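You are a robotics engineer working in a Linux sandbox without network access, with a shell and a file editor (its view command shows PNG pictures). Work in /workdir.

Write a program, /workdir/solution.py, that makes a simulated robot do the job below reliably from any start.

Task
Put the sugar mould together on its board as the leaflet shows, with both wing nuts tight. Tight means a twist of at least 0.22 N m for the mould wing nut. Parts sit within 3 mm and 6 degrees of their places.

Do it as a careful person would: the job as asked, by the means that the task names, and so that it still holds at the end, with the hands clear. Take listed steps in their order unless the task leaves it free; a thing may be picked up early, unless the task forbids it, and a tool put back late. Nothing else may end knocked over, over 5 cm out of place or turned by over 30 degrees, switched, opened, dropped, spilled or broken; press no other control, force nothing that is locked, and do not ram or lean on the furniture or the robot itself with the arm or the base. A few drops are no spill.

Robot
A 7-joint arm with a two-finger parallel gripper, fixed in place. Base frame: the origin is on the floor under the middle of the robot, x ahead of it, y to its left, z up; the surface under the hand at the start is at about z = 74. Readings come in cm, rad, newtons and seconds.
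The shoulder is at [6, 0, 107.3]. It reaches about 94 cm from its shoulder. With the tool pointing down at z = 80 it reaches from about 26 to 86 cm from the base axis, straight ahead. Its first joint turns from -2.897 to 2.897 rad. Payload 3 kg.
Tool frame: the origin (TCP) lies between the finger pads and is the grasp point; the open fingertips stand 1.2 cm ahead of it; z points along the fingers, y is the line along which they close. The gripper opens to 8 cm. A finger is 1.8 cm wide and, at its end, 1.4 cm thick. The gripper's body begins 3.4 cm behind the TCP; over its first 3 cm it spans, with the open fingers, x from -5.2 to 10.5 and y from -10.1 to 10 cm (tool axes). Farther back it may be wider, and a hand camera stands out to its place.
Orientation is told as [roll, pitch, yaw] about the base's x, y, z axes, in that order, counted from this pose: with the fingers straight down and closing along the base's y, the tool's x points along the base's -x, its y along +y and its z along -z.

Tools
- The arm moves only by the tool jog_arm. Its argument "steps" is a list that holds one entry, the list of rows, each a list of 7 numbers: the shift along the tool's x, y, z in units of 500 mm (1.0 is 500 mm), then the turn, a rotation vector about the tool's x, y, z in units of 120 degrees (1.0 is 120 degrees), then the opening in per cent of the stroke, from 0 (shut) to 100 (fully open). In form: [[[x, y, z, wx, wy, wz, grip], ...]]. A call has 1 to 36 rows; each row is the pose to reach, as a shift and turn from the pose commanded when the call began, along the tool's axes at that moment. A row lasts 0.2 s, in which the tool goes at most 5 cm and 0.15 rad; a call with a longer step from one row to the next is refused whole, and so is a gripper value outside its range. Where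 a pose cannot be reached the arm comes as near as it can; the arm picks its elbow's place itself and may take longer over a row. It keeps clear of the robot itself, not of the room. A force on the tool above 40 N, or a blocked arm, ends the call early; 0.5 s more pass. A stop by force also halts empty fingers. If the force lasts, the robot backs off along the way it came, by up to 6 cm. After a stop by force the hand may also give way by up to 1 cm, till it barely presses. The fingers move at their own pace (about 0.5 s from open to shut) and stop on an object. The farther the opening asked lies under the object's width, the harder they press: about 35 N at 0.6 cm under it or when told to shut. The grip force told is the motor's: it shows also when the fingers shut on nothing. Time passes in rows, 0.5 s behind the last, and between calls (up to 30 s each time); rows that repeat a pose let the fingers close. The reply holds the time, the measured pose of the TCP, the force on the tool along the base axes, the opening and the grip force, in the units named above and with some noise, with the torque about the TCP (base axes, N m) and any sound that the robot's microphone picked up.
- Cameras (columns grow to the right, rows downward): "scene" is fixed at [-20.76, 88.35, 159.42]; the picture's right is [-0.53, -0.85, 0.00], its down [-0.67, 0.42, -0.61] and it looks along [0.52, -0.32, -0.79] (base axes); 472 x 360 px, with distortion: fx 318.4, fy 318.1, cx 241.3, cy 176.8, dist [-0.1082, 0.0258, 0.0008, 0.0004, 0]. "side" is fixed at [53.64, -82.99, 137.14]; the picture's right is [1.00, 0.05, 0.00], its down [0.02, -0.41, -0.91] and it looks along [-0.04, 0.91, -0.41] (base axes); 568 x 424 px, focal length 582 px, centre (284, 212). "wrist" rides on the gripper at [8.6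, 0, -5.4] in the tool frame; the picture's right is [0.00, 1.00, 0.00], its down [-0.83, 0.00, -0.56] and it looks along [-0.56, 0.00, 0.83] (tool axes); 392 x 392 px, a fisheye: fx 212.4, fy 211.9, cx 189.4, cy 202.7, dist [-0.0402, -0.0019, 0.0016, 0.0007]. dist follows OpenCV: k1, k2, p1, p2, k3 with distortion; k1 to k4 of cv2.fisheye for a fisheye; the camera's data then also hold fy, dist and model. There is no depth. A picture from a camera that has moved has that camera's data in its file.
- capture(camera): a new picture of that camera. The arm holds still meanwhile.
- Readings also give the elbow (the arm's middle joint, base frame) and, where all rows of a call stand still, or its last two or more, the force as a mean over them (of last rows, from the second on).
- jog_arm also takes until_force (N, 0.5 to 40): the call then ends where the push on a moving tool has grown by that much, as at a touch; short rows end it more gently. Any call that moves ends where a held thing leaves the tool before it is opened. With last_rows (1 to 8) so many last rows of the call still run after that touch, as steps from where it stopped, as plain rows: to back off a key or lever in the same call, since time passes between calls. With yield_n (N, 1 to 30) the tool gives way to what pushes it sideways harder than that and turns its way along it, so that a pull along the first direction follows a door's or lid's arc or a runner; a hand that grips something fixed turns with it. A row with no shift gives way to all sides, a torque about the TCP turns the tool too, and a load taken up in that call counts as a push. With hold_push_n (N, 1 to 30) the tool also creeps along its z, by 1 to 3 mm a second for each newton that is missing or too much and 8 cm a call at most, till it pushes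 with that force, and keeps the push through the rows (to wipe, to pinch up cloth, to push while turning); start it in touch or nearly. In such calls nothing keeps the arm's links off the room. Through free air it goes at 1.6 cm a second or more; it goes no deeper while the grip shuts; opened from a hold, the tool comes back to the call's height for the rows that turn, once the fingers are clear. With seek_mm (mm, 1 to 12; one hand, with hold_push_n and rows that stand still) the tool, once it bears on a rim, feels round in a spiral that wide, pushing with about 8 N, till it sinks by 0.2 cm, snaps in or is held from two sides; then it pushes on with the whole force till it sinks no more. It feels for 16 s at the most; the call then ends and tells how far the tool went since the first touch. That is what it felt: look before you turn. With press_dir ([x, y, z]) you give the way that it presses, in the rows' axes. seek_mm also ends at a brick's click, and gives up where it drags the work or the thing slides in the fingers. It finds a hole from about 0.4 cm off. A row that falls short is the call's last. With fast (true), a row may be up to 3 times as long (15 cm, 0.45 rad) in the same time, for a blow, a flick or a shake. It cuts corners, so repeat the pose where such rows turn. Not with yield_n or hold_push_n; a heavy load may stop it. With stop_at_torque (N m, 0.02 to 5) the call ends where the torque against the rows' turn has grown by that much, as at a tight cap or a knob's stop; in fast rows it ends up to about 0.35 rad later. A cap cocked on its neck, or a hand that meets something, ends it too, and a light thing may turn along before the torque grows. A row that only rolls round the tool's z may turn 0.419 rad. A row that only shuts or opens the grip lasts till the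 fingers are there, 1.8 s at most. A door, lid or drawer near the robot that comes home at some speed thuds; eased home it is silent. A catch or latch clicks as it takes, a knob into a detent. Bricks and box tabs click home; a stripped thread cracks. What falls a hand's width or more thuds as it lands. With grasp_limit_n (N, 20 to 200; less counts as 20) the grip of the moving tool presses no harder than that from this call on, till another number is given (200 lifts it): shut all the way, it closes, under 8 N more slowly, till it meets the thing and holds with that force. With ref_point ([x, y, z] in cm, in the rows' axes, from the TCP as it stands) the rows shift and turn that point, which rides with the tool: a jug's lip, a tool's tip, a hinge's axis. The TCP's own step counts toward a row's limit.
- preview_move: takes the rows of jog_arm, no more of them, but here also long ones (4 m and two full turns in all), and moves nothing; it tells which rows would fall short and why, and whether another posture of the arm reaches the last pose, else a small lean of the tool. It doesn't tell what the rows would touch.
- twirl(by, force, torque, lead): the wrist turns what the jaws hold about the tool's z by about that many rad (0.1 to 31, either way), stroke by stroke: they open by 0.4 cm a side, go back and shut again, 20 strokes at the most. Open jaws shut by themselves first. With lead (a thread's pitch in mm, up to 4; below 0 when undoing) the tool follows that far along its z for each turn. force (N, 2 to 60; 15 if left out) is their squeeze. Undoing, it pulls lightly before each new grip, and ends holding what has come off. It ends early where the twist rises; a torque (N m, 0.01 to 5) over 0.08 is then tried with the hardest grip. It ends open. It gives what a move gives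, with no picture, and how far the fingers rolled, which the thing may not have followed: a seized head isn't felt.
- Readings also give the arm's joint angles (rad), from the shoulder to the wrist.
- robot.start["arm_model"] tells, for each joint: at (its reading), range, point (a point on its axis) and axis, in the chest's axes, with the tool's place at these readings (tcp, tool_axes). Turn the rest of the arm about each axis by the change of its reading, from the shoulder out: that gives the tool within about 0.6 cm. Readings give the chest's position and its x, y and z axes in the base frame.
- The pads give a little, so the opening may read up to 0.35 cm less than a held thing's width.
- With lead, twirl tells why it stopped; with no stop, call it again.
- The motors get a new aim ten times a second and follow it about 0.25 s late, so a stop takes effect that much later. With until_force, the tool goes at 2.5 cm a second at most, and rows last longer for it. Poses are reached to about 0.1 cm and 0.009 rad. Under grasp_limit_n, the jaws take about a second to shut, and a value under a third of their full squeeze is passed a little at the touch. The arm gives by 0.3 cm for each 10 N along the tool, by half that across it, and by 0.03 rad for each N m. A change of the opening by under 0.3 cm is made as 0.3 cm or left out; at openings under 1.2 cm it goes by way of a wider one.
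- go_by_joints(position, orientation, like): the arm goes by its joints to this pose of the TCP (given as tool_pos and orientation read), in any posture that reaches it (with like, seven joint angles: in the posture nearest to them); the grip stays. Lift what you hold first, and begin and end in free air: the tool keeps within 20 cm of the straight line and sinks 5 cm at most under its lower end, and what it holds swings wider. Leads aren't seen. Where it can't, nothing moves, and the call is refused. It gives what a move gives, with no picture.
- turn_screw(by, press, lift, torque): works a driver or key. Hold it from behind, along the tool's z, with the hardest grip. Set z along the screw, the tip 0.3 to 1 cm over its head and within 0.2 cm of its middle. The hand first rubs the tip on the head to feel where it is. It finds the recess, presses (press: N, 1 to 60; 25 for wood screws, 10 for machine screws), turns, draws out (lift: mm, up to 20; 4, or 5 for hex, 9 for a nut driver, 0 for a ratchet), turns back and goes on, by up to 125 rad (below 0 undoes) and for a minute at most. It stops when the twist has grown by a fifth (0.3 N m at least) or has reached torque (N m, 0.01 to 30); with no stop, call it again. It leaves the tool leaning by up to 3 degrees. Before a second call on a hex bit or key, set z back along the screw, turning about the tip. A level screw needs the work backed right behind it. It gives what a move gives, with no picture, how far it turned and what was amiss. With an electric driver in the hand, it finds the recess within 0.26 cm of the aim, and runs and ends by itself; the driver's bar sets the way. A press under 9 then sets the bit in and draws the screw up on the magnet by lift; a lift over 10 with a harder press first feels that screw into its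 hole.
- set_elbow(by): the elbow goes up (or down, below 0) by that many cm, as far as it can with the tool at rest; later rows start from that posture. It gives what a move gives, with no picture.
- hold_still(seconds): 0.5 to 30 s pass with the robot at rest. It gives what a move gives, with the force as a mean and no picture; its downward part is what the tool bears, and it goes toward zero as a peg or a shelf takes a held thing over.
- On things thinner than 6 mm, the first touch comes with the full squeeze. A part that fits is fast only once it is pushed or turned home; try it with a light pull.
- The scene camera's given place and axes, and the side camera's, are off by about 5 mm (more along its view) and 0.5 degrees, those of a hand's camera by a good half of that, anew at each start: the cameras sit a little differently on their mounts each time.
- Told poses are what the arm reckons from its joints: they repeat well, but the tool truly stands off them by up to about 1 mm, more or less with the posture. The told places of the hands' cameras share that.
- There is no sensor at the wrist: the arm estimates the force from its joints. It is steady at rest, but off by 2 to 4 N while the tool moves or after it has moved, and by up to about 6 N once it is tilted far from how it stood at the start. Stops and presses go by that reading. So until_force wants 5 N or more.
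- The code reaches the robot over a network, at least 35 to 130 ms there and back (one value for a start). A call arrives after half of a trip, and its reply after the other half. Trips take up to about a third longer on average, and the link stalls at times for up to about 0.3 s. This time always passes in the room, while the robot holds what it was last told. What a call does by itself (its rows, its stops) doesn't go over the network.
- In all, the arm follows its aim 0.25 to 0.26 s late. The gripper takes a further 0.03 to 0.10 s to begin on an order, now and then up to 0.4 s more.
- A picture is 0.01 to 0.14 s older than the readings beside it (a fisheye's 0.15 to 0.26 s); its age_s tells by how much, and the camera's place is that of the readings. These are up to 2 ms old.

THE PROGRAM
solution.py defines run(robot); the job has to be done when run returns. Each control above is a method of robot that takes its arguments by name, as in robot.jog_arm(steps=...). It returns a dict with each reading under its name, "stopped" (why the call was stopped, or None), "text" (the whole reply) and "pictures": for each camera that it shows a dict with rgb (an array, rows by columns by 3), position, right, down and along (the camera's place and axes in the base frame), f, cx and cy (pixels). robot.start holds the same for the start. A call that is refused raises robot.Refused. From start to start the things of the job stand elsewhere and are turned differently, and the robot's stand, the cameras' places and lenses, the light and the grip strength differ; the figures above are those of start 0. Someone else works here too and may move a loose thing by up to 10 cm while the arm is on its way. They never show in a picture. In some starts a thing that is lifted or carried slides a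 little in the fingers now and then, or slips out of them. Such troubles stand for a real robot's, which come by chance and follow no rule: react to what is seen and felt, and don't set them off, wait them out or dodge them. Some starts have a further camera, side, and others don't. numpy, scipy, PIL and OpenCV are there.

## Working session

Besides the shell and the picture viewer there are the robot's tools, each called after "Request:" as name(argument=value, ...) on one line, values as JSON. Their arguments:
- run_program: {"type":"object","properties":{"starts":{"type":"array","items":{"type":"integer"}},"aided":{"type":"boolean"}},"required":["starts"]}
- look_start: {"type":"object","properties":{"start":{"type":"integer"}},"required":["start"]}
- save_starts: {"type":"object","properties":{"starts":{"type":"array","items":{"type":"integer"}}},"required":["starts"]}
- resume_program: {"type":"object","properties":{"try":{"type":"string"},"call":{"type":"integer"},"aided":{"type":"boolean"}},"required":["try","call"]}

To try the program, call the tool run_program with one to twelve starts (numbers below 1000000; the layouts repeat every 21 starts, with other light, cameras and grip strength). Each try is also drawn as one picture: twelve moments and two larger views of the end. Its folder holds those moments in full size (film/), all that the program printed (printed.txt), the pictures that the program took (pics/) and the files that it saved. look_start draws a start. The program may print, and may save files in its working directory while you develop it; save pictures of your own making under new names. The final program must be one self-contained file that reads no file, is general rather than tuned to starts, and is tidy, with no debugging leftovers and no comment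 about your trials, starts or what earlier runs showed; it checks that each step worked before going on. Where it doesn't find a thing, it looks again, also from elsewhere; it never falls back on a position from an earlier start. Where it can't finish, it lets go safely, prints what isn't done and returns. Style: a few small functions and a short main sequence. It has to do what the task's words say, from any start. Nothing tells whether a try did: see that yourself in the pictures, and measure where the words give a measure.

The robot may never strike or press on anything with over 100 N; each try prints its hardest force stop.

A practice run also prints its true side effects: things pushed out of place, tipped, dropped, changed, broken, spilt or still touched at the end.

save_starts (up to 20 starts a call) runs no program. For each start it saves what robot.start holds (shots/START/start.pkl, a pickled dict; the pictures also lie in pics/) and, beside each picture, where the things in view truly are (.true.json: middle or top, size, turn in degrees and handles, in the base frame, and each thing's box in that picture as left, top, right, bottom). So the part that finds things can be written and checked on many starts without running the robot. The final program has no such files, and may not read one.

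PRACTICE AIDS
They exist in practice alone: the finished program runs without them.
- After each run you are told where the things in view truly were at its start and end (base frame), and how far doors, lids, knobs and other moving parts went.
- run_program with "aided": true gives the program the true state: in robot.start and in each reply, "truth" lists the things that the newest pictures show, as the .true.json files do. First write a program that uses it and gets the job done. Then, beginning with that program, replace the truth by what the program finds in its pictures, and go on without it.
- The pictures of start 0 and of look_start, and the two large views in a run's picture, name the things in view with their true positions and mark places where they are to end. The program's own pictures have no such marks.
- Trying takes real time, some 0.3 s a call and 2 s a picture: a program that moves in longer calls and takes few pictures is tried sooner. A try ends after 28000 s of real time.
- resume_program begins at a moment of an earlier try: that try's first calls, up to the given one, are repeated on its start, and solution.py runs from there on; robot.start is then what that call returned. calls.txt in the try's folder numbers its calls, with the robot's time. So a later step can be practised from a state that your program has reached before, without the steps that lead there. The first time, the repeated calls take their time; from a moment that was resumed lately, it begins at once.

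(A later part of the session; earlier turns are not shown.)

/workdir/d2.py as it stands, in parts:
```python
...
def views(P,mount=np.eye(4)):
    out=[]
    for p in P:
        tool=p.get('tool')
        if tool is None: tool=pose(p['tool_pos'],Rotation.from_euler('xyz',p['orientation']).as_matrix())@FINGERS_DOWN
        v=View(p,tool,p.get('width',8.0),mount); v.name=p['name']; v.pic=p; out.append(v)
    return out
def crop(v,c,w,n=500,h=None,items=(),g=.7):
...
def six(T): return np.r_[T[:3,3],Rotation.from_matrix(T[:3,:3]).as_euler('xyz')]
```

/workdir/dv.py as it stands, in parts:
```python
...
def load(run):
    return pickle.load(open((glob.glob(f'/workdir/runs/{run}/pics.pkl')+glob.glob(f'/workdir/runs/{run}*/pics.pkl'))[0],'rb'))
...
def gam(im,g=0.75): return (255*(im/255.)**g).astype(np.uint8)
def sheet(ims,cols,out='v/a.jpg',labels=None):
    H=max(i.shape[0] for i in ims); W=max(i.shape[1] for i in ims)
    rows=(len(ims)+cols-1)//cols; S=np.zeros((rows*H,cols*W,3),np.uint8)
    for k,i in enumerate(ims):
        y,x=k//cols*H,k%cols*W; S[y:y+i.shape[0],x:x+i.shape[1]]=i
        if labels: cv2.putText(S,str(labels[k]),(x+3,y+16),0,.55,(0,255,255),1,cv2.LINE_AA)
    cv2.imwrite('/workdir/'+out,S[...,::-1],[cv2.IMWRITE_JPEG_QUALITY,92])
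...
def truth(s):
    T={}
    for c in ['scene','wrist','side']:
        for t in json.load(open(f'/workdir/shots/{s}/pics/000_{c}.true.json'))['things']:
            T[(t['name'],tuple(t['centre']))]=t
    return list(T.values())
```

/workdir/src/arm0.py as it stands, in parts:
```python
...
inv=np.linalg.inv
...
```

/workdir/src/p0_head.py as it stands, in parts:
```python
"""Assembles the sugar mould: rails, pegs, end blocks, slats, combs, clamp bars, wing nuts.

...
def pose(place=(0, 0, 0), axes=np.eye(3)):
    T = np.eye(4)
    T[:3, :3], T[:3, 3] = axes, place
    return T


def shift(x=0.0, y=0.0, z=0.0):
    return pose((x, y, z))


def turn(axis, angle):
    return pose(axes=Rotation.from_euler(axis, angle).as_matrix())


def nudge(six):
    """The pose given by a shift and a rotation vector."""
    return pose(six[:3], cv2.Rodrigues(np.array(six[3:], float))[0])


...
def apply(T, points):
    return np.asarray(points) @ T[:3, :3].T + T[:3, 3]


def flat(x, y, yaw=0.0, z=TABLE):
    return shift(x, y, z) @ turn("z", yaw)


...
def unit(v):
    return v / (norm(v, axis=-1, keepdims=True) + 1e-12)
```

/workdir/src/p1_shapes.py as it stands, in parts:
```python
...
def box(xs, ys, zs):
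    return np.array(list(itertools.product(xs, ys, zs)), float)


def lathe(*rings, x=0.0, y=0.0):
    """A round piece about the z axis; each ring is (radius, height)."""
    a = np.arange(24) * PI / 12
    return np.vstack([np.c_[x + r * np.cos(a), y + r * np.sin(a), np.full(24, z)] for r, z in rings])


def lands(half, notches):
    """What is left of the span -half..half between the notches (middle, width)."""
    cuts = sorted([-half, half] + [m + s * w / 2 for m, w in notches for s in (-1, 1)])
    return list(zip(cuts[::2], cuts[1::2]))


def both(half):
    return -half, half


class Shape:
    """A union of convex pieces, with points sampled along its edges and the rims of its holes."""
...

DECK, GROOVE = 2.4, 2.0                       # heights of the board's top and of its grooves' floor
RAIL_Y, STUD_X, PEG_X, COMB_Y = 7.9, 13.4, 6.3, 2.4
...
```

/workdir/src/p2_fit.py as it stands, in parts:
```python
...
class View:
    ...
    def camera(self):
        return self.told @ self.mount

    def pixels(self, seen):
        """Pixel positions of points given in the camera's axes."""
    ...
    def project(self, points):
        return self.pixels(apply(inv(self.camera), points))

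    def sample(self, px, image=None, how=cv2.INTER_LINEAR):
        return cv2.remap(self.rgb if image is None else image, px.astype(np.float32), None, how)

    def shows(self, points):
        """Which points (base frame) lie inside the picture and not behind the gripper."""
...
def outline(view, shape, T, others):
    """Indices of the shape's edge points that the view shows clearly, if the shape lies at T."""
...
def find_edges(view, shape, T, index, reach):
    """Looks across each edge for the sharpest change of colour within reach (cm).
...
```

View /workdir/v/a.jpg

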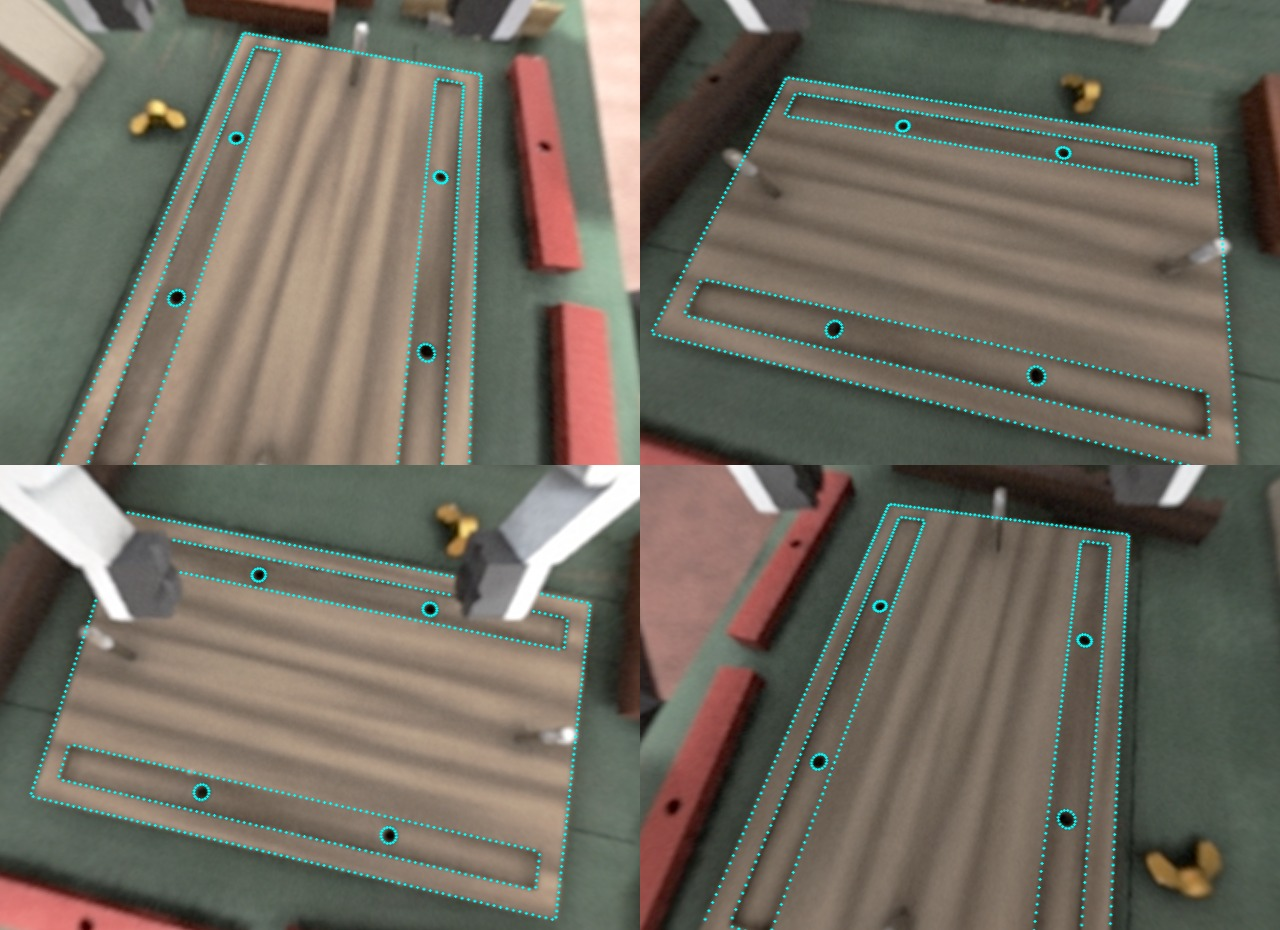

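```bash
cd /workdir; cat >> d2.py <<'E'
def dims(shape,sets,sym=(0,1),perview=.03,minn=8,lens=False):
    "sets: list of (T,views,others). linear solve for mirrored plane offsets"
    keys={}; blocks=[]
    def key(p,n):
        q=p.copy(); m=n.copy()
        for a in sym:
            if q[a]<0 or (abs(q[a])<1e-6 and m[a]<0): q[a]*=-1; m[a]*=-1
        k=int(np.argmax(abs(m)))
        if abs(m[k])>.9999: return [(f'{"xyz"[k]}={q[k]:.2f}',m[k])]
        return None
    R=[];n0=0
    for T,V,others in sets:
        base=n0; n0+=6
        for v in V:
            idx=outline(v,shape,T,others)
            if len(idx)<6: continue
            p,n,px,c=find_edges(v,shape,T,idx,.1); M=inv(v.camera)@T
            f=lambda q:((v.pixels(apply(M,q))-px)*n).sum(1)
            r=f(p); G=np.array([f(p+1e-4*e)-r for e in np.eye(3)]).T/1e-4
            Jp=np.c_[G,np.cross(p,G)]; vb=n0; n0+=6
            for i in range(len(idx)):
                a,b=shape.face_a[idx[i]],shape.face_b[idx[i]]; e={}
                ka,kb=key(p[i],a),key(p[i],b)
                if abs(p[i][2]*1000-round(p[i][2],1)*1000-15)<1 and a[2]>.99 and abs(b[2])<1e-6 and abs(round(p[i][2],1)-p[i][2])>.01:
                    cpos=p[i]+b*.5
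                    e['hole_r']=-G[i]@b; e['hole_z']=G[i][2]
                    if abs(cpos[0])>1: e['hole_x']=G[i][0]*np.sign(cpos[0])
                    e['hole_y']=G[i][1]*(np.sign(cpos[1]) if abs(cpos[1])>1 else 1)
                else:
                    for k,m in ((ka,a),(kb,b)):
                        if k: e[k[0][0]]=e.get(k[0][0],0)+G[i]@m*k[0][1]
                if lens:
                    u=(px[i]-v.centre); e['f%']=u@n[i]/100; e['cx']=n[i][0]; e['cy']=n[i][1]; e['k1%']=u@n[i]/100*(u@u)/212**2
                R.append((r[i],min(c[i]/.25,1),base,vb,Jp[i],e))
        blocks.append(base)
    for x in R:
        for k in x[5]: keys[k]=keys.get(k,0)+(x[1]>.4)
    K=sorted(keys); A=np.zeros((len(R),n0+len(K))); y=np.array([x[0] for x in R]); w0=np.array([x[1] for x in R])**2
    for i,x in enumerate(R):
        A[i,x[2]:x[2]+6]=x[4]; A[i,x[3]:x[3]+6]=x[4]
        for k,g in x[5].items(): A[i,n0+K.index(k)]=g
    pr=np.r_[np.tile([perview]*3+[perview/25]*3,n0//6),[1 if k in('f%','cx','cy','k1%') else .15 for k in K]]
    for b in blocks: pr[b:b+6]=[.05,.05,.03,.002,.002,.01]
    x=np.zeros(A.shape[1])
    for it in range(8):
        res=y+A@x; w=w0/(1+(res/.5)**2)**2/.5**2
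        H=A.T@(A*w[:,None])+np.diag(pr**-2.); x=-np.linalg.solve(H,A.T@(w*y))
    sd=np.sqrt(np.diag(inv(H)))
    print('  '.join(f'{k}:{x[n0+i]:+.3f}({sd[n0+i]:.3f})' for i,k in enumerate(K) if keys[k]>=minn),'| med res %.2f'%np.median(abs(res[w0>.3])))
def calibrate(P,V):
    T,sh,d=fit(BOARD,P[0].get('B',flat(42,52,-PI/4)),V,[1,1,.01,.001,.001,.05],(1.2,.8,.4))
    return fit(BOARD,T,V,[1,1,.1,.002,.002,.05],(.5,.3,.15,.06,.06),mount_spread=[.3,.3,.3,.01,.01,.01])[0]
SH={'side rail':(RAIL,0),'end block':(BLOCK,90),'long comb':(COMB,0),'red clamp bar':(BAR,90),'cross slat':(SLAT,90)}
E
python3 - <<'E'
from d2 import *
sets=[]
for s in (0,1,2,7,8,10,12,16,17,18):
    P=load(f'007_start{s}'); V=views([p for p in P if p['name']=='cal']); T=calibrate(P,V); sets.append((T,V,[]))
    if s==0: M=V[0].mount
dims(BOARD,sets); dims(BOARD,sets,lens=True)
V=views(load('004'),M)
T,sh,d=fit(BOARD,sets[0][0],V[:11],[1,1,.1,.002,.002,.05]); print(six(T),sh); dims(BOARD,[(T,V[:11],[])])
out=[]
items=[]
for t in truth(0):
    if t['name'] in SH: sh,o=SH[t['name']]; items.append((sh,flat(*t['centre'][:2],np.radians(t['yaw']+o),t['foot_top_z'][0])))
for name,(sh,o) in SH.items():
    sets=[]
    for k,(s2,T0) in enumerate(items):
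        if s2 is not sh: continue
        oth=items[:k]+items[k+1:]+[(BOARD,T)]
        vv=[v for v in V if norm(v.camera[:3,3]-T0[:3,3])<22]
        if not vv: continue
        rs=[fit(sh,T0@turn('z',f),vv,[.3,.3,.05,.002,.002,.02],others=oth) for f in (0,PI)]
        b=max(rs,key=lambda r:r[1]); print(name,len(vv),[round(r[1],2) for r in rs],six(b[0]))
        sets.append((b[0],vv,oth))
    dims(sh,sets,sym=(0,) if sh in(RAIL,BLOCK) else (0,1),minn=5)
E
```

```text
hole_r:-0.043(0.001)  hole_x:+0.010(0.004)  hole_y:+0.010(0.005)  hole_z:-0.019(0.016)  x=15.68:+0.047(0.008)  x=17.10:-0.079(0.009)  y=10.50:+0.006(0.005)  y=6.73:-0.025(0.004)  y=9.08:+0.054(0.005)  z=2.40:-0.004(0.015) | med res 0.12
cx:-0.040(0.025)  cy:-0.169(0.052)  f%:+0.456(0.056)  hole_r:-0.047(0.001)  hole_x:-0.041(0.009)  hole_y:-0.055(0.011)  hole_z:+0.079(0.026)  k1%:-0.236(0.033)  x=15.68:-0.080(0.022)  x=17.10:-0.219(0.024)  y=10.50:-0.077(0.014)  y=6.73:-0.078(0.009)  y=9.08:-0.018(0.012)  z=2.40:+0.085(0.026) | med res 0.12
[42.005 51.973 73.97  -0.001  0.    -0.785] 0.8186677631578947
hole_r:-0.029(0.003)  hole_x:+0.007(0.006)  hole_y:+0.003(0.007)  hole_z:-0.015(0.032)  x=15.68:+0.021(0.013)  x=17.10:-0.085(0.013)  y=10.50:-0.001(0.008)  y=6.73:-0.010(0.006)  y=9.08:+0.028(0.007)  z=0.00:+0.209(0.043)  z=2.40:+0.003(0.032) | med res 0.15
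side rail 11 [np.float64(0.62), np.float64(0.48)] [20.658 67.089 73.997  0.001 -0.001  0.742]
side rail 11 [np.float64(0.7), np.float64(0.49)] [18.068 71.759 73.993 -0.001 -0.001  0.793]
hole_r:-0.011(0.002)  hole_x:-0.000(0.006)  hole_y:+0.002(0.033)  hole_z:-0.033(0.023)  x=0.47:-0.002(0.003)  x=12.12:-0.005(0.010)  x=14.68:+0.011(0.011)  x=15.60:-0.047(0.011)  x=3.73:+0.000(0.005)  x=4.67:+0.003(0.006)  x=7.93:-0.000(0.007)  x=8.88:+0.003(0.008)  y=-1.10:+0.009(0.033)  y=0.50:+0.002(0.033)  y=1.10:-0.010(0.033)  z=0.00:+0.071(0.024)  z=3.20:-0.023(0.023) | med res 0.21
end block 6 [np.float64(0.43), np.float64(0.53)] [69.793 49.833 73.968  0.    -0.    -1.047]
end block 5 [np.float64(0.51), np.float64(0.66)] [71.731  7.55  73.964 -0.    -0.001 -2.075]
hole_r:-0.027(0.003)  hole_y:-0.018(0.035)  hole_z:+0.008(0.027)  x=1.92:-0.025(0.008)  x=2.88:+0.015(0.009)  x=7.35:-0.055(0.013)  y=-1.20:+0.002(0.034)  y=0.60:-0.103(0.035)  y=1.20:-0.034(0.035)  z=0.00:+0.087(0.029)  z=2.80:+0.011(0.026) | med res 0.15
long comb 6 [np.float64(0.67), np.float64(0.67)] [ 5.099 80.707 73.892 -0.001  0.001 -2.45 ]
long comb 10 [np.float64(0.58), np.float64(0.57)] [15.445 76.187 74.364  0.001 -0.001  0.756]
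x=0.47:+0.031(0.008)  x=12.80:-0.036(0.012)  x=3.73:-0.044(0.008)  x=4.67:+0.050(0.009)  x=7.93:-0.048(0.011)  x=8.88:+0.049(0.011)  y=0.40:-0.016(0.001)  z=0.00:+0.052(0.025)  z=1.40:+0.078(0.025)  z=2.80:-0.029(0.024) | med res 0.19
red clamp bar 9 [np.float64(0.81), np.float64(0.81)] [21.473 60.373 74.037 -0.     0.     0.78 ]
red clamp bar 4 [np.float64(0.79), np.float64(0.79)] [28.958 40.428 74.065 -0.     0.002  2.34 ]
hole_r:+0.023(0.004)  hole_y:+0.001(0.006)  hole_z:-0.087(0.027)  x=9.10:+0.042(0.017)  x=9.90:-0.005(0.012)  y=1.30:+0.008(0.002)  z=0.00:+0.063(0.031)  z=0.80:+0.019(0.026)  z=2.00:-0.044(0.025) | med res 0.11
cross slat 9 [np.float64(0.72), np.float64(0.72)] [53.434 25.928 74.405  0.    -0.    -2.366]
cross slat 6 [np.float64(0.64), np.float64(0.63)] [56.283 23.106 74.392  0.     0.     0.788]
cross slat 6 [np.float64(0.68), np.float64(0.68)] [59.155 20.293 74.362  0.     0.     0.784]
cross slat 6 [np.float64(0.65), np.float64(0.65)] [61.96  17.465 74.359  0.    -0.     0.787]
cross slat 5 [np.float64(0.61), np.float64(0.61)] [64.791 14.63  74.346  0.    -0.     0.785]
x=1.92:-0.017(0.005)  x=2.88:+0.029(0.005)  x=7.35:-0.034(0.010)  y=0.40:-0.011(0.002)  z=0.00:+0.088(0.020)  z=1.40:-0.053(0.020)  z=2.80:-0.007(0.018) | med res 0.18
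```

```bash
cd /workdir; python3 - <<'E'
from d2 import *
from scipy.optimize import least_squares
P=load('007_start0'); V=views([p for p in P if p['name']=='cal']); B=calibrate(P,V); M=V[0].mount
V=views(load('004'),M)
def contour(v,c,rad):
    k=6; px=v.project(np.array([c]))[0]; r=int(rad*212/norm(v.camera[:3,3]-c)*1.15)
    g=np.stack(np.meshgrid(np.arange(-r,r,1/k)+px[0],np.arange(-r,r,1/k)+px[1]),-1)
    im=v.sample(g,how=cv2.INTER_CUBIC); y=(im[...,0]-im[...,2]); 
    loc=ndimage.maximum_filter(y,4*k); m=(y>np.maximum(.5*loc,8))&(im[...,0]>.85*im[...,1])
    lab,n=ndimage.label(m); i=np.argmax(ndimage.sum(m,lab,range(1,n+1)))+1
    cs=max(cv2.findContours((lab==i).astype(np.uint8),cv2.RETR_EXTERNAL,cv2.CHAIN_APPROX_NONE)[0],key=len)[::4,0]
    return g[cs[:,1],cs[:,0]]
def sd(v,T,pieces,c):
    return np.min([(c@h.equations[:,:2].T+h.equations[:,2]).max(1) for h in (ConvexHull(v.project(apply(T,p))) for p in pieces)],0)
def nut(x):
    W=x[3:].reshape(-1,2)
    return [lathe((x[0],0),(x[0],x[1]))]+[np.array([(s*a,y,z) for a,z in W for y in both(x[2])]) for s in(-1,1)]
c=np.array([66.4,38.2,74.8]); vs=V[11:14]; C=[contour(v,c,3) for v in vs]
x0=np.r_[.8,1.25,.15,WING.ravel()]
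best=None
for yaw in np.arange(0,6.28,.5):
    T0=flat(66.4,38.2,yaw,74.8)@turn('x',PI/2)@shift(0,0,-1)
    r=least_squares(lambda d:np.concatenate([sd(v,T0@nudge(d),nut(x0),c) for v,c in zip(vs,C)]),np.zeros(6),loss='soft_l1',max_nfev=20)
    if best is None or r.cost<best[0]: best=(r.cost,T0@nudge(r.x))
T0=best[1]
r=least_squares(lambda d:np.concatenate([sd(v,T0@nudge(d[:6]),nut(d[6:]),c) for v,c in zip(vs,C)]+[(d[6:]-x0)*3]),np.r_[np.zeros(6),x0],loss='soft_l1',f_scale=.3)
T=T0@nudge(r.x[:6]); print(r.x[6:],np.median(abs(r.fun))); print(T); N=Shape(nut(r.x[6:]),step=.12); print([apply(T,p)[:,2].min() for p in nut(r.x[6:])])
ims=[crop(v,c,6,420,items=[(N,T)]) for v in vs]
def peg(x): return [lathe((x[0],0),(x[0],x[1])),lathe((x[2],0),(x[2],-x[3]),(x[4],-x[5]))]
c=np.array([62.5,43,74.8]); vs=V[14:17]; C=[contour(v,c,4) for v in vs]; x0=np.array([.9,1.6,.45,4,.3,4.4])
best=None
for yaw in np.arange(0,6.28,.5):
    T0=flat(62.5,43,yaw,74.7)@turn('x',PI/2)@shift(0,0,1.4)
    r=least_squares(lambda d:np.concatenate([sd(v,T0@nudge(np.r_[d,0]),peg(x0),c) for v,c in zip(vs,C)]),np.zeros(5),loss='soft_l1',max_nfev=20)
    if best is None or r.cost<best[0]: best=(r.cost,T0@nudge(np.r_[r.x,0]))
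T0=best[1]
r=least_squares(lambda d:np.concatenate([sd(v,T0@nudge(np.r_[d[:5],0]),peg(d[5:]),c) for v,c in zip(vs,C)]+[(d[5:]-x0)*3]),np.r_[np.zeros(5),x0],loss='soft_l1',f_scale=.3)
T=T0@nudge(np.r_[r.x[:5],0]); print(r.x[5:],np.median(abs(r.fun))); print(T[:3,2:].T); N=Shape(peg(r.x[5:]),step=.12); print([apply(T,p)[:,2].min() for p in peg(r.x[5:])])
ims+=[crop(vs[2],c,8,420,items=[(N,T)])]
S=Shape([lathe((.4,2.4),(.4,7.5),(.3,7.7),x=13.4)],step=.3)
ims+=[crop(v,apply(B,[13.4,0,5]),6,420,items=[(S,B)]) for v in V[8:10]]
sheet(ims,3)
E
```

```text
[ 0.231  1.504 -0.06   0.175 -0.238  1.947  1.142  2.099  1.685  1.88   2.331  1.373  2.336  0.579  1.143] 0.8261885855330036
[[-0.478 -0.051 -0.877 67.759]
 [-0.878  0.064  0.475 37.803]
 [ 0.032  0.997 -0.075 74.985]
 [ 0.     0.     0.     1.   ]]
[np.float64(74.64177779484187), np.float64(74.69071506058603), np.float64(74.79348249009438)]
[1.966 0.609 0.403 3.277 0.228 5.694] 3.733564126279248
[[ 0.702  0.678  0.22 ]
 [61.414 45.655 78.878]]
[np.float64(76.9642296180558), np.float64(77.4054884423628)]
```

View /workdir/v/a.jpg

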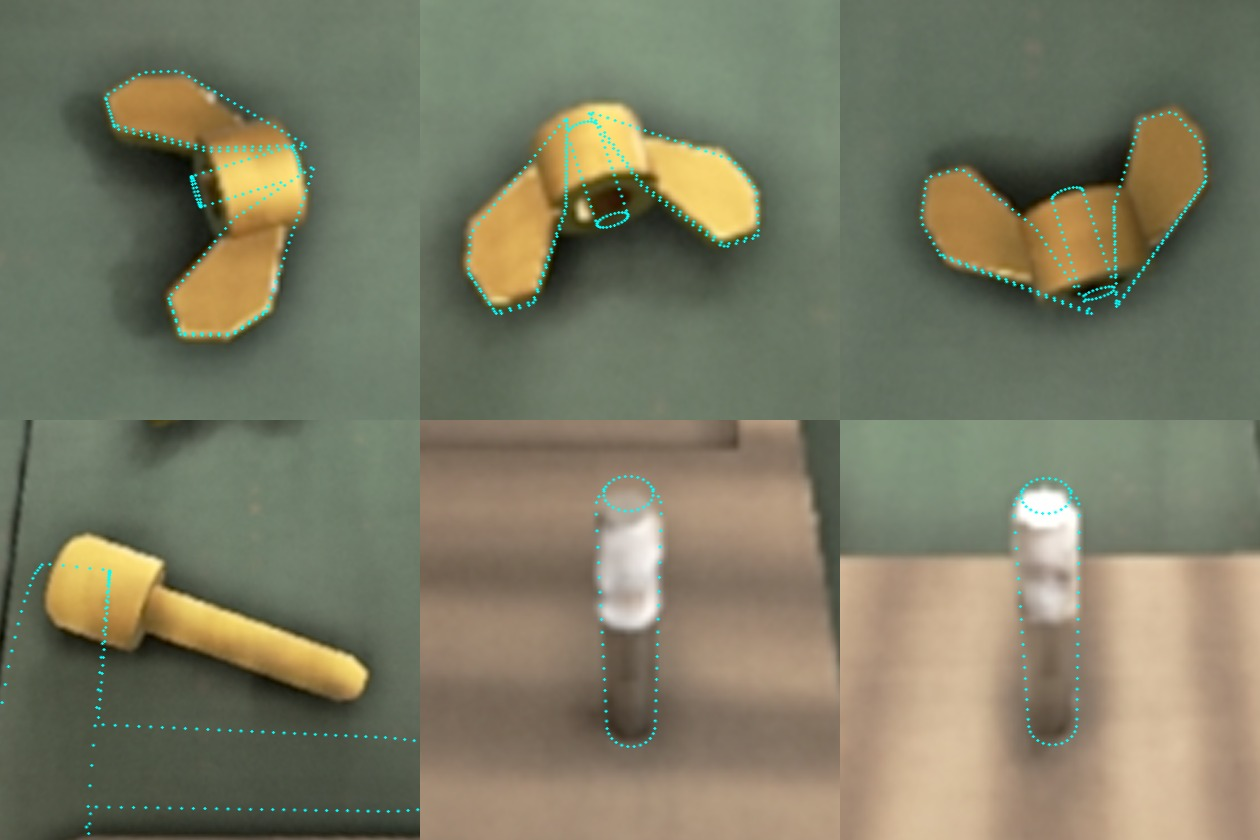

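```bash
cd /workdir; cat >> d2.py <<'E'
def grid(v,T,xs,zs,res=.0125,y=0,g=.7):
    A,B=np.meshgrid(np.arange(*xs,res),np.arange(zs[1],zs[0],-res))
    im=gam(v.sample(v.project(apply(T,np.stack([A,A*0+y,B],-1))),how=cv2.INTER_CUBIC).clip(0,255),g)
    for k in np.arange(np.ceil(xs[0]*2)/2,xs[1],.5):
        x=int(round((k-xs[0])/res)); im[::(3 if k%1==0 else 8),min(x,im.shape[1]-1)]=(0,255,255)
        if k%1==0: cv2.putText(im,'%d'%k,(x+2,12),0,.4,(255,255,255))
    for k in np.arange(np.ceil(zs[0]*2)/2,zs[1],.5):
        yy=int(round((zs[1]-k)/res)); im[min(yy,im.shape[0]-1),::(3 if k%1==0 else 8)]=(0,255,255)
        if k%1==0: cv2.putText(im,'%d'%k,(2,yy-2),0,.4,(255,255,255))
    return im
E
python3 - <<'E'
from d2 import *
P=load('007_start0'); V=views([p for p in P if p['name']=='cal']); B=calibrate(P,V); M=V[0].mount
V=views(load('004'),M)
T0=pose([67.759,37.803,74.85],Rotation.from_matrix([[-0.478,-0.051,-0.877],[-0.878,0.064,0.475],[0.032,0.997,-0.075]]).as_matrix())
T,sh,d=fit(NUT,T0,V[11:14],[.2,.2,.2,.1,.1,.1],(.3,.2,.1,.1)); print(T,sh)
ims=[grid(v,T,(-2.6,2.6),(-.6,2.9),.01,y=.15) for v in V[11:14]]
for yaw in (28,208):
    U0=flat(62.5,43,np.radians(yaw),74.7)@turn('x',np.radians(84))@shift(0,0,1.4)
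    U,sh,d=fit(PEG,U0,V[14:17],[.2,.2,.2,.1,.1,0],(.4,.3,.2,.1,.1)); print(U[:3,2:].T,sh)
    if sh>.4: ims+=[np.rot90(grid(v,U,(-1.5,1.5),(-4.8,2),.013)) for v in V[14:17]]
sheet(ims,3)
E
```

```text
[[-0.484 -0.015 -0.875 67.686]
 [-0.873  0.082  0.482 37.845]
 [ 0.064  0.997 -0.052 74.823]
 [ 0.     0.     0.     1.   ]] 0.3289817232375979
[[ 0.465 -0.879  0.108]
 [63.14  41.783 74.838]] 0.028634361233480177
[[-0.459  0.882  0.108]
 [61.853 44.214 74.851]] 0.05664488017429194
```

View /workdir/v/a.jpg

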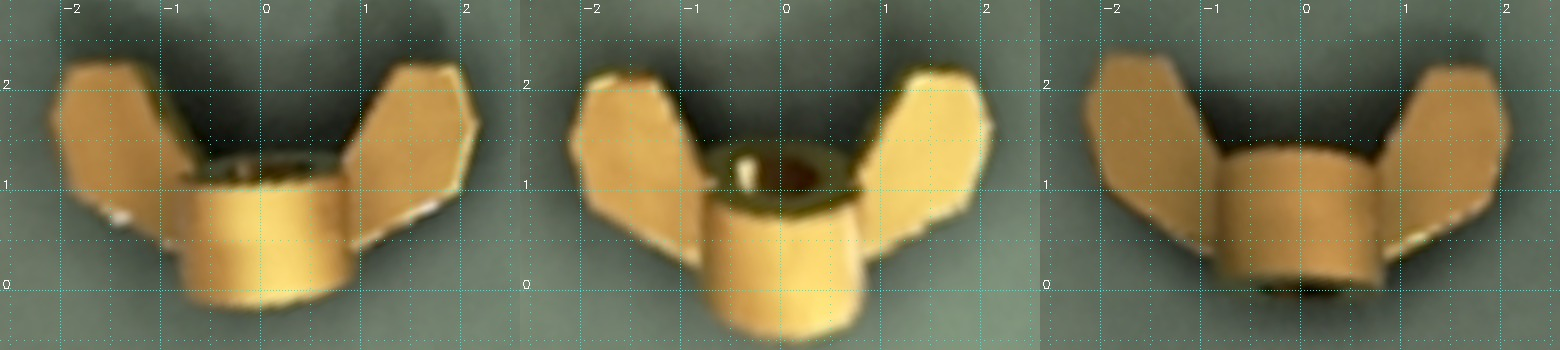

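```bash
cd /workdir; python3 - <<'E'
s=open('src/p1_shapes.py').read()
i=s.index('DECK, GROOVE')
s=s[:i]+'''# Each part has its origin under its middle, with x along its length. A peg's origin is under its head.
DECK, GROOVE, STUD_TOP = 2.4, 2.0, 7.6        # heights over the table: board's top, grooves' floor, studs' tips
RAIL_Y, STUD_X, PEG_X, COMB_Y = 7.9, 13.4, 6.3, 2.4
SLAT_XS = (-8.4, -4.2, 0.0, 4.2, 8.4)

BOARD = Shape([box(both(17.0), both(10.5), (0, GROOVE))]
              + [box(both(17.0), ys, (GROOVE, DECK)) for ys in lands(10.5, [(y, 2.38) for y in both(RAIL_Y)])]
              + [box((s * 15.7, s * 17.0), (y - 1.19, y + 1.19), (GROOVE, DECK)) for s in (-1, 1) for y in both(RAIL_Y)],
              [(x, y, GROOVE, 0.47) for x in both(PEG_X) for y in both(RAIL_Y)], step=0.4)
STUDS = Shape([lathe((0.4, DECK), (0.4, STUD_TOP), x=x) for x in both(STUD_X)])
RAIL = Shape([box(both(15.6), (-1.1, 0.5), (0, 3.2))]
             + [box(xs, (0.5, 1.1), (0, 3.2))
                for xs in lands(15.6, [(x, 0.95) for x in SLAT_XS] + [(x, 2.55) for x in both(STUD_X)])],
             [(x, 0, 3.2, 0.5) for x in both(PEG_X)])
BLOCK = Shape([box(both(7.325), (-1.2, 0.52), (0, 2.8))]
              + [box(xs, (0.52, 1.2), (0, 2.8)) for xs in lands(7.325, [(x, 1.0) for x in both(COMB_Y)])],
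              [(0, 0, 2.8, 0.53)])
SLAT = Shape([box(both(7.325), both(0.395), (0, 1.35))]
             + [box(xs, both(0.395), (1.35, 2.8)) for xs in lands(7.325, [(x, 1.0) for x in both(COMB_Y)])])
COMB = Shape([box(both(12.8), both(0.395), (1.45, 2.8))]
             + [box(xs, both(0.395), (0, 1.45)) for xs in lands(12.8, [(x, 1.0) for x in SLAT_XS])])
BAR = Shape([box(both(9.9), both(1.3), (0.8, 2.0))] + [box((s * 9.15, s * 9.9), both(1.3), (0, 0.8)) for s in (-1, 1)],
            [(0, 0, 2.0, 0.54)])
PEG = Shape([lathe((0.9, 0), (0.9, 1.6)), lathe((0.45, 0), (0.45, -4.0), (0.3, -4.4))], step=0.15)
WING = ((0.75, 0.3), (1.93, 0.95), (2.1, 1.65), (1.93, 2.22), (1.3, 2.22), (0.75, 1.15))
NUT = Shape([lathe((0.8, 0), (0.8, 1.2))]
            + [np.array([(s * x, y, z) for x, z in WING for y in both(0.15)]) for s in (-1, 1)], step=0.15)
'''
open('src/p1_shapes.py','w').write(s)
E
python3 - <<'E'
from d2 import *
P=load('007_start0'); V0=views([p for p in P if p['name']=='cal']); B=calibrate(P,V0); M=V0[0].mount
V=views(load('004'),M)
U0=flat(62.5,43,np.radians(118),74.7)@turn('x',np.radians(84))@shift(0,0,1.4)
U,sh,d=fit(PEG,U0,V[14:17],[.2,.2,.2,.1,.1,0],(.4,.3,.2,.1,.1)); print(U[:3,2:].T,sh)
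ims=[np.rot90(grid(v,U,(-1.3,1.3),(-4.8,2),.009)) for v in (V[14],V[16])]
T0=pose([67.686,37.845,74.823],Rotation.from_matrix([[-0.484,-0.015,-0.875],[-0.873,0.082,0.482],[0.064,0.997,-0.052]]).as_matrix())
T,sh,d=fit(NUT,T0,V[11:14],[.2,.2,.2,.1,.1,.1],(.3,.2,.1,.1)); print(T,sh)
def topmap(V,B,z,res=.1,us=(-62,68),vs=(-30,45)):
    A,C=np.meshgrid(np.arange(*us,res),np.arange(vs[1],vs[0],-res)); X=apply(B,np.stack([A,C,A*0+z],-1))
    acc=0;W=0
    for v in V:
        ok=v.shows(X[::5,::5].reshape(-1,3)).reshape(X[::5,::5].shape[:2]); ok=cv2.resize(cv2.erode(ok.astype(np.float32),np.ones((3,3))),X.shape[1::-1])
        w=ok*(unit(v.camera[:3,3]-X)[...,2]**40+1e-12); acc=acc+v.sample(v.project(X))*w[...,None]; W=W+w
    return gam((acc/(W[...,None]+1e-15)).clip(0,255))
sheet(ims,2,'v/b.jpg')
ims=[]
for s in (8,16,18,12):
    P=load(f'007_start{s}'); V0=views([p for p in P if p['name']=='cal']); B=calibrate(P,V0)
    ims.append(topmap(views(P,V0[0].mount),B,1.5,.14))
sheet(ims,2)
E
```

```text
[[ 0.875  0.451  0.178]
 [63.648 43.572 75.022]] 0.5448717948717948
[[-0.478 -0.008 -0.878 67.691]
 [-0.877  0.063  0.477 37.842]
 [ 0.052  0.998 -0.037 74.845]
 [ 0.     0.     0.     1.   ]] 0.4641975308641975
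```

View /workdir/v/b.jpg

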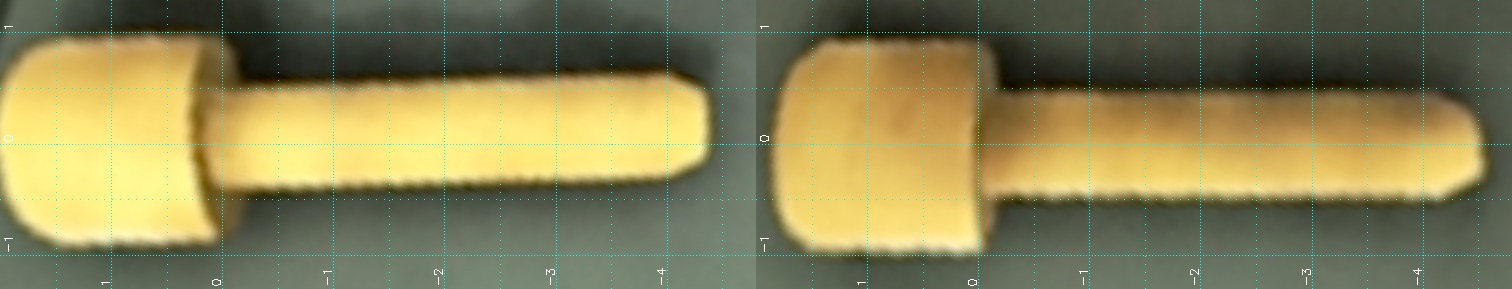

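View /workdir/v/a.jpg

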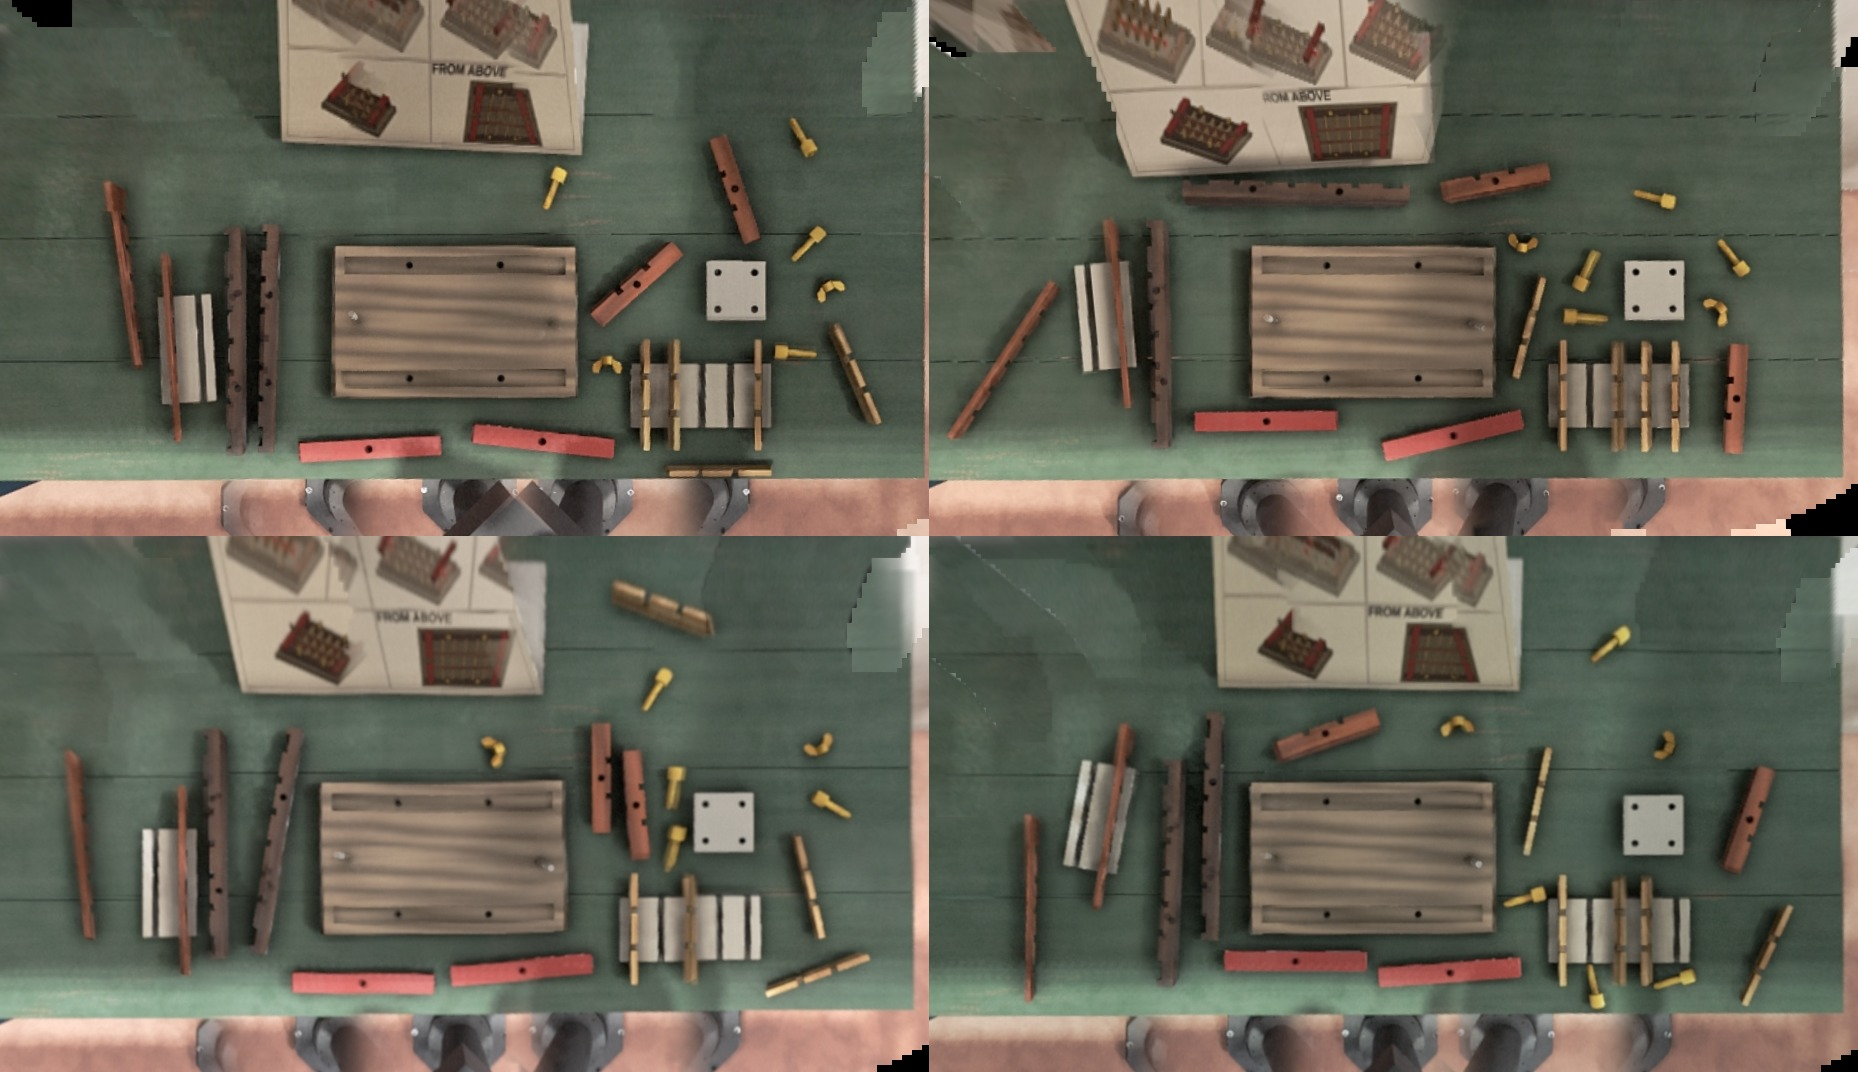

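```bash
cd /workdir
python3 - <<'E'
import re
s=open('src/p1_shapes.py').read()
s=s.replace("lathe((0.45, 0), (0.45, -4.0), (0.3, -4.4))","lathe((0.46, 0), (0.46, -4.05), (0.26, -4.4))")
open('src/p1_shapes.py','w').write(s)
E
python3 - <<'E'
from d2 import *
S={}
def feat(v):
    l=np.log(cv2.GaussianBlur(v.rgb,(0,0),.6)+6); f=np.dstack([l[...,0]-l[...,1],l[...,1]-l[...,2],l.mean(2)])
    g=(f[...,0]<-.12)&(f[...,1]>-.1)&(l.mean(2)>3)
    return f,np.median(f[g],0)
data={}
for s in (0,1,2,7,8,10,12,16,17,18):
    P=load(f'007_start{s}'); V0=views([p for p in P if p['name']=='cal']); B=calibrate(P,V0); V=views([p for p in P if p['name']=='survey'],V0[0].mount); data[s]=(B,V0[0].mount)
    pts={}
    for t in truth(s):
        if t['name'] in SH:
            sh,o=SH[t['name']]; T=flat(*t['centre'][:2],np.radians(t['yaw']+o),t['foot_top_z'][1])
            q=np.array([(x,0,0) for x in np.arange(-sh.high[0]+1,sh.high[0]-1,.5) if min(abs(abs(x)-a) for a in (0,2.4,6.3))>.9])
        else:
            T=flat(*t['centre'][:2],np.radians(t['yaw']),74.7)@turn('x',np.radians(84)); q=np.array([(0,0,z) for z in np.arange(-2.4,2.6,.4)])
        pts.setdefault(t['name'],[]).append(apply(T,q))
    rng=np.random.default_rng(0)
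    pts['board']=[apply(B,np.c_[rng.uniform(-12,12,60),rng.uniform(-6,6,60),np.full(60,2.4)])]
    pts['table']=[apply(B,np.c_[rng.uniform(-60,-30,60),rng.uniform(22,35,60),np.full(60,0)]),apply(B,np.c_[rng.uniform(-17,17,60),rng.uniform(-12,-11,60),np.full(60,0)])]
    if s==0: pts['nut']=[np.array([66.4+a,38.2+b,75]) [None] for a,b in((.7,-.4),(.9,-.5),(.2,-1.8),(.4,1.4))]; 
    if s in(8,12,16,18): pts['white']=[apply(B,np.c_[rng.uniform(38.5,40.5,20),rng.uniform(3,6,20),np.full(20,2.4)])]; pts['rack']=[apply(B,np.c_[rng.uniform(27.8,29,20),rng.uniform(-13,-8,20),np.full(20,1.4)])]
    ms=[]
    for v in V:
        f,m=feat(v); ms.append(m)
        for k,L in pts.items():
            q=np.vstack(L); q=q[v.shows(q)&(unit(v.camera[:3,3]-q)[:,2]>.75)]
            if len(q): S.setdefault(k,[]).append(v.sample(v.project(q)[None],f)[0]-m)
    print(s,np.mean(ms,0),np.std(ms,0))
for k,L in S.items():
    x=np.vstack(L); print('%-20s'%k,len(x),*np.percentile(x,[3,50,97],axis=0).T.round(2))
pickle.dump(data,open('cal.pkl','wb'))
E
```

```text
0 [-0.14   0.213  4.28 ] [0.003 0.006 0.08 ]
1 [-0.15   0.203  4.124] [0.004 0.006 0.078]
2 [-0.131  0.244  4.537] [0.005 0.077 0.377]
7 [-0.142  0.218  4.431] [0.011 0.018 0.21 ]
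8 [-0.145  0.197  4.126] [0.005 0.006 0.094]
10 [-0.178  0.159  4.182] [0.007 0.004 0.066]
12 [-0.202  0.182  4.062] [0.009 0.005 0.096]
16 [-0.142  0.213  4.17 ] [0.004 0.006 0.125]
17 [-0.178  0.183  4.068] [0.008 0.004 0.074]
18 [-0.16   0.16   4.243] [0.007 0.003 0.066]
end block            519 [0.66 0.75 0.85] [0.01 0.1  0.16] [-0.24  0.17  0.39]
cross slat           1459 [0.33 0.45 0.53] [0.13 0.19 0.27] [0.15 0.61 0.93]
yellow locking peg   1132 [0.3  0.42 0.5 ] [0.45 0.58 0.75] [0.09 0.55 0.94]
nut                  13 [0.02 0.38 0.51] [0.01 0.5  0.63] [-0.67  0.27  0.69]
table                2673 [-0.01  0.07  0.39] [-0.06 -0.01  0.04] [-1.14 -0.28  0.56]
board                2555 [0.32 0.35 0.43] [-0.04  0.01  0.05] [-0.13  0.41  0.65]
red clamp bar        1028 [0.89 1.05 1.19] [-0.17 -0.12 -0.08] [-0.37  0.29  0.63]
side rail            2798 [0.33 0.43 0.52] [-0.12 -0.05  0.03] [-0.76 -0.15  0.24]
long comb            1703 [0.6  0.71 0.79] [0.01 0.07 0.15] [-0.64  0.03  0.37]
white                320 [0.19 0.21 0.23] [-0.12 -0.09 -0.07] [0.95 1.02 1.07]
rack                 262 [0.24 0.27 0.42] [-0.05 -0.04  0.26] [-0.24  0.67  0.84]
```

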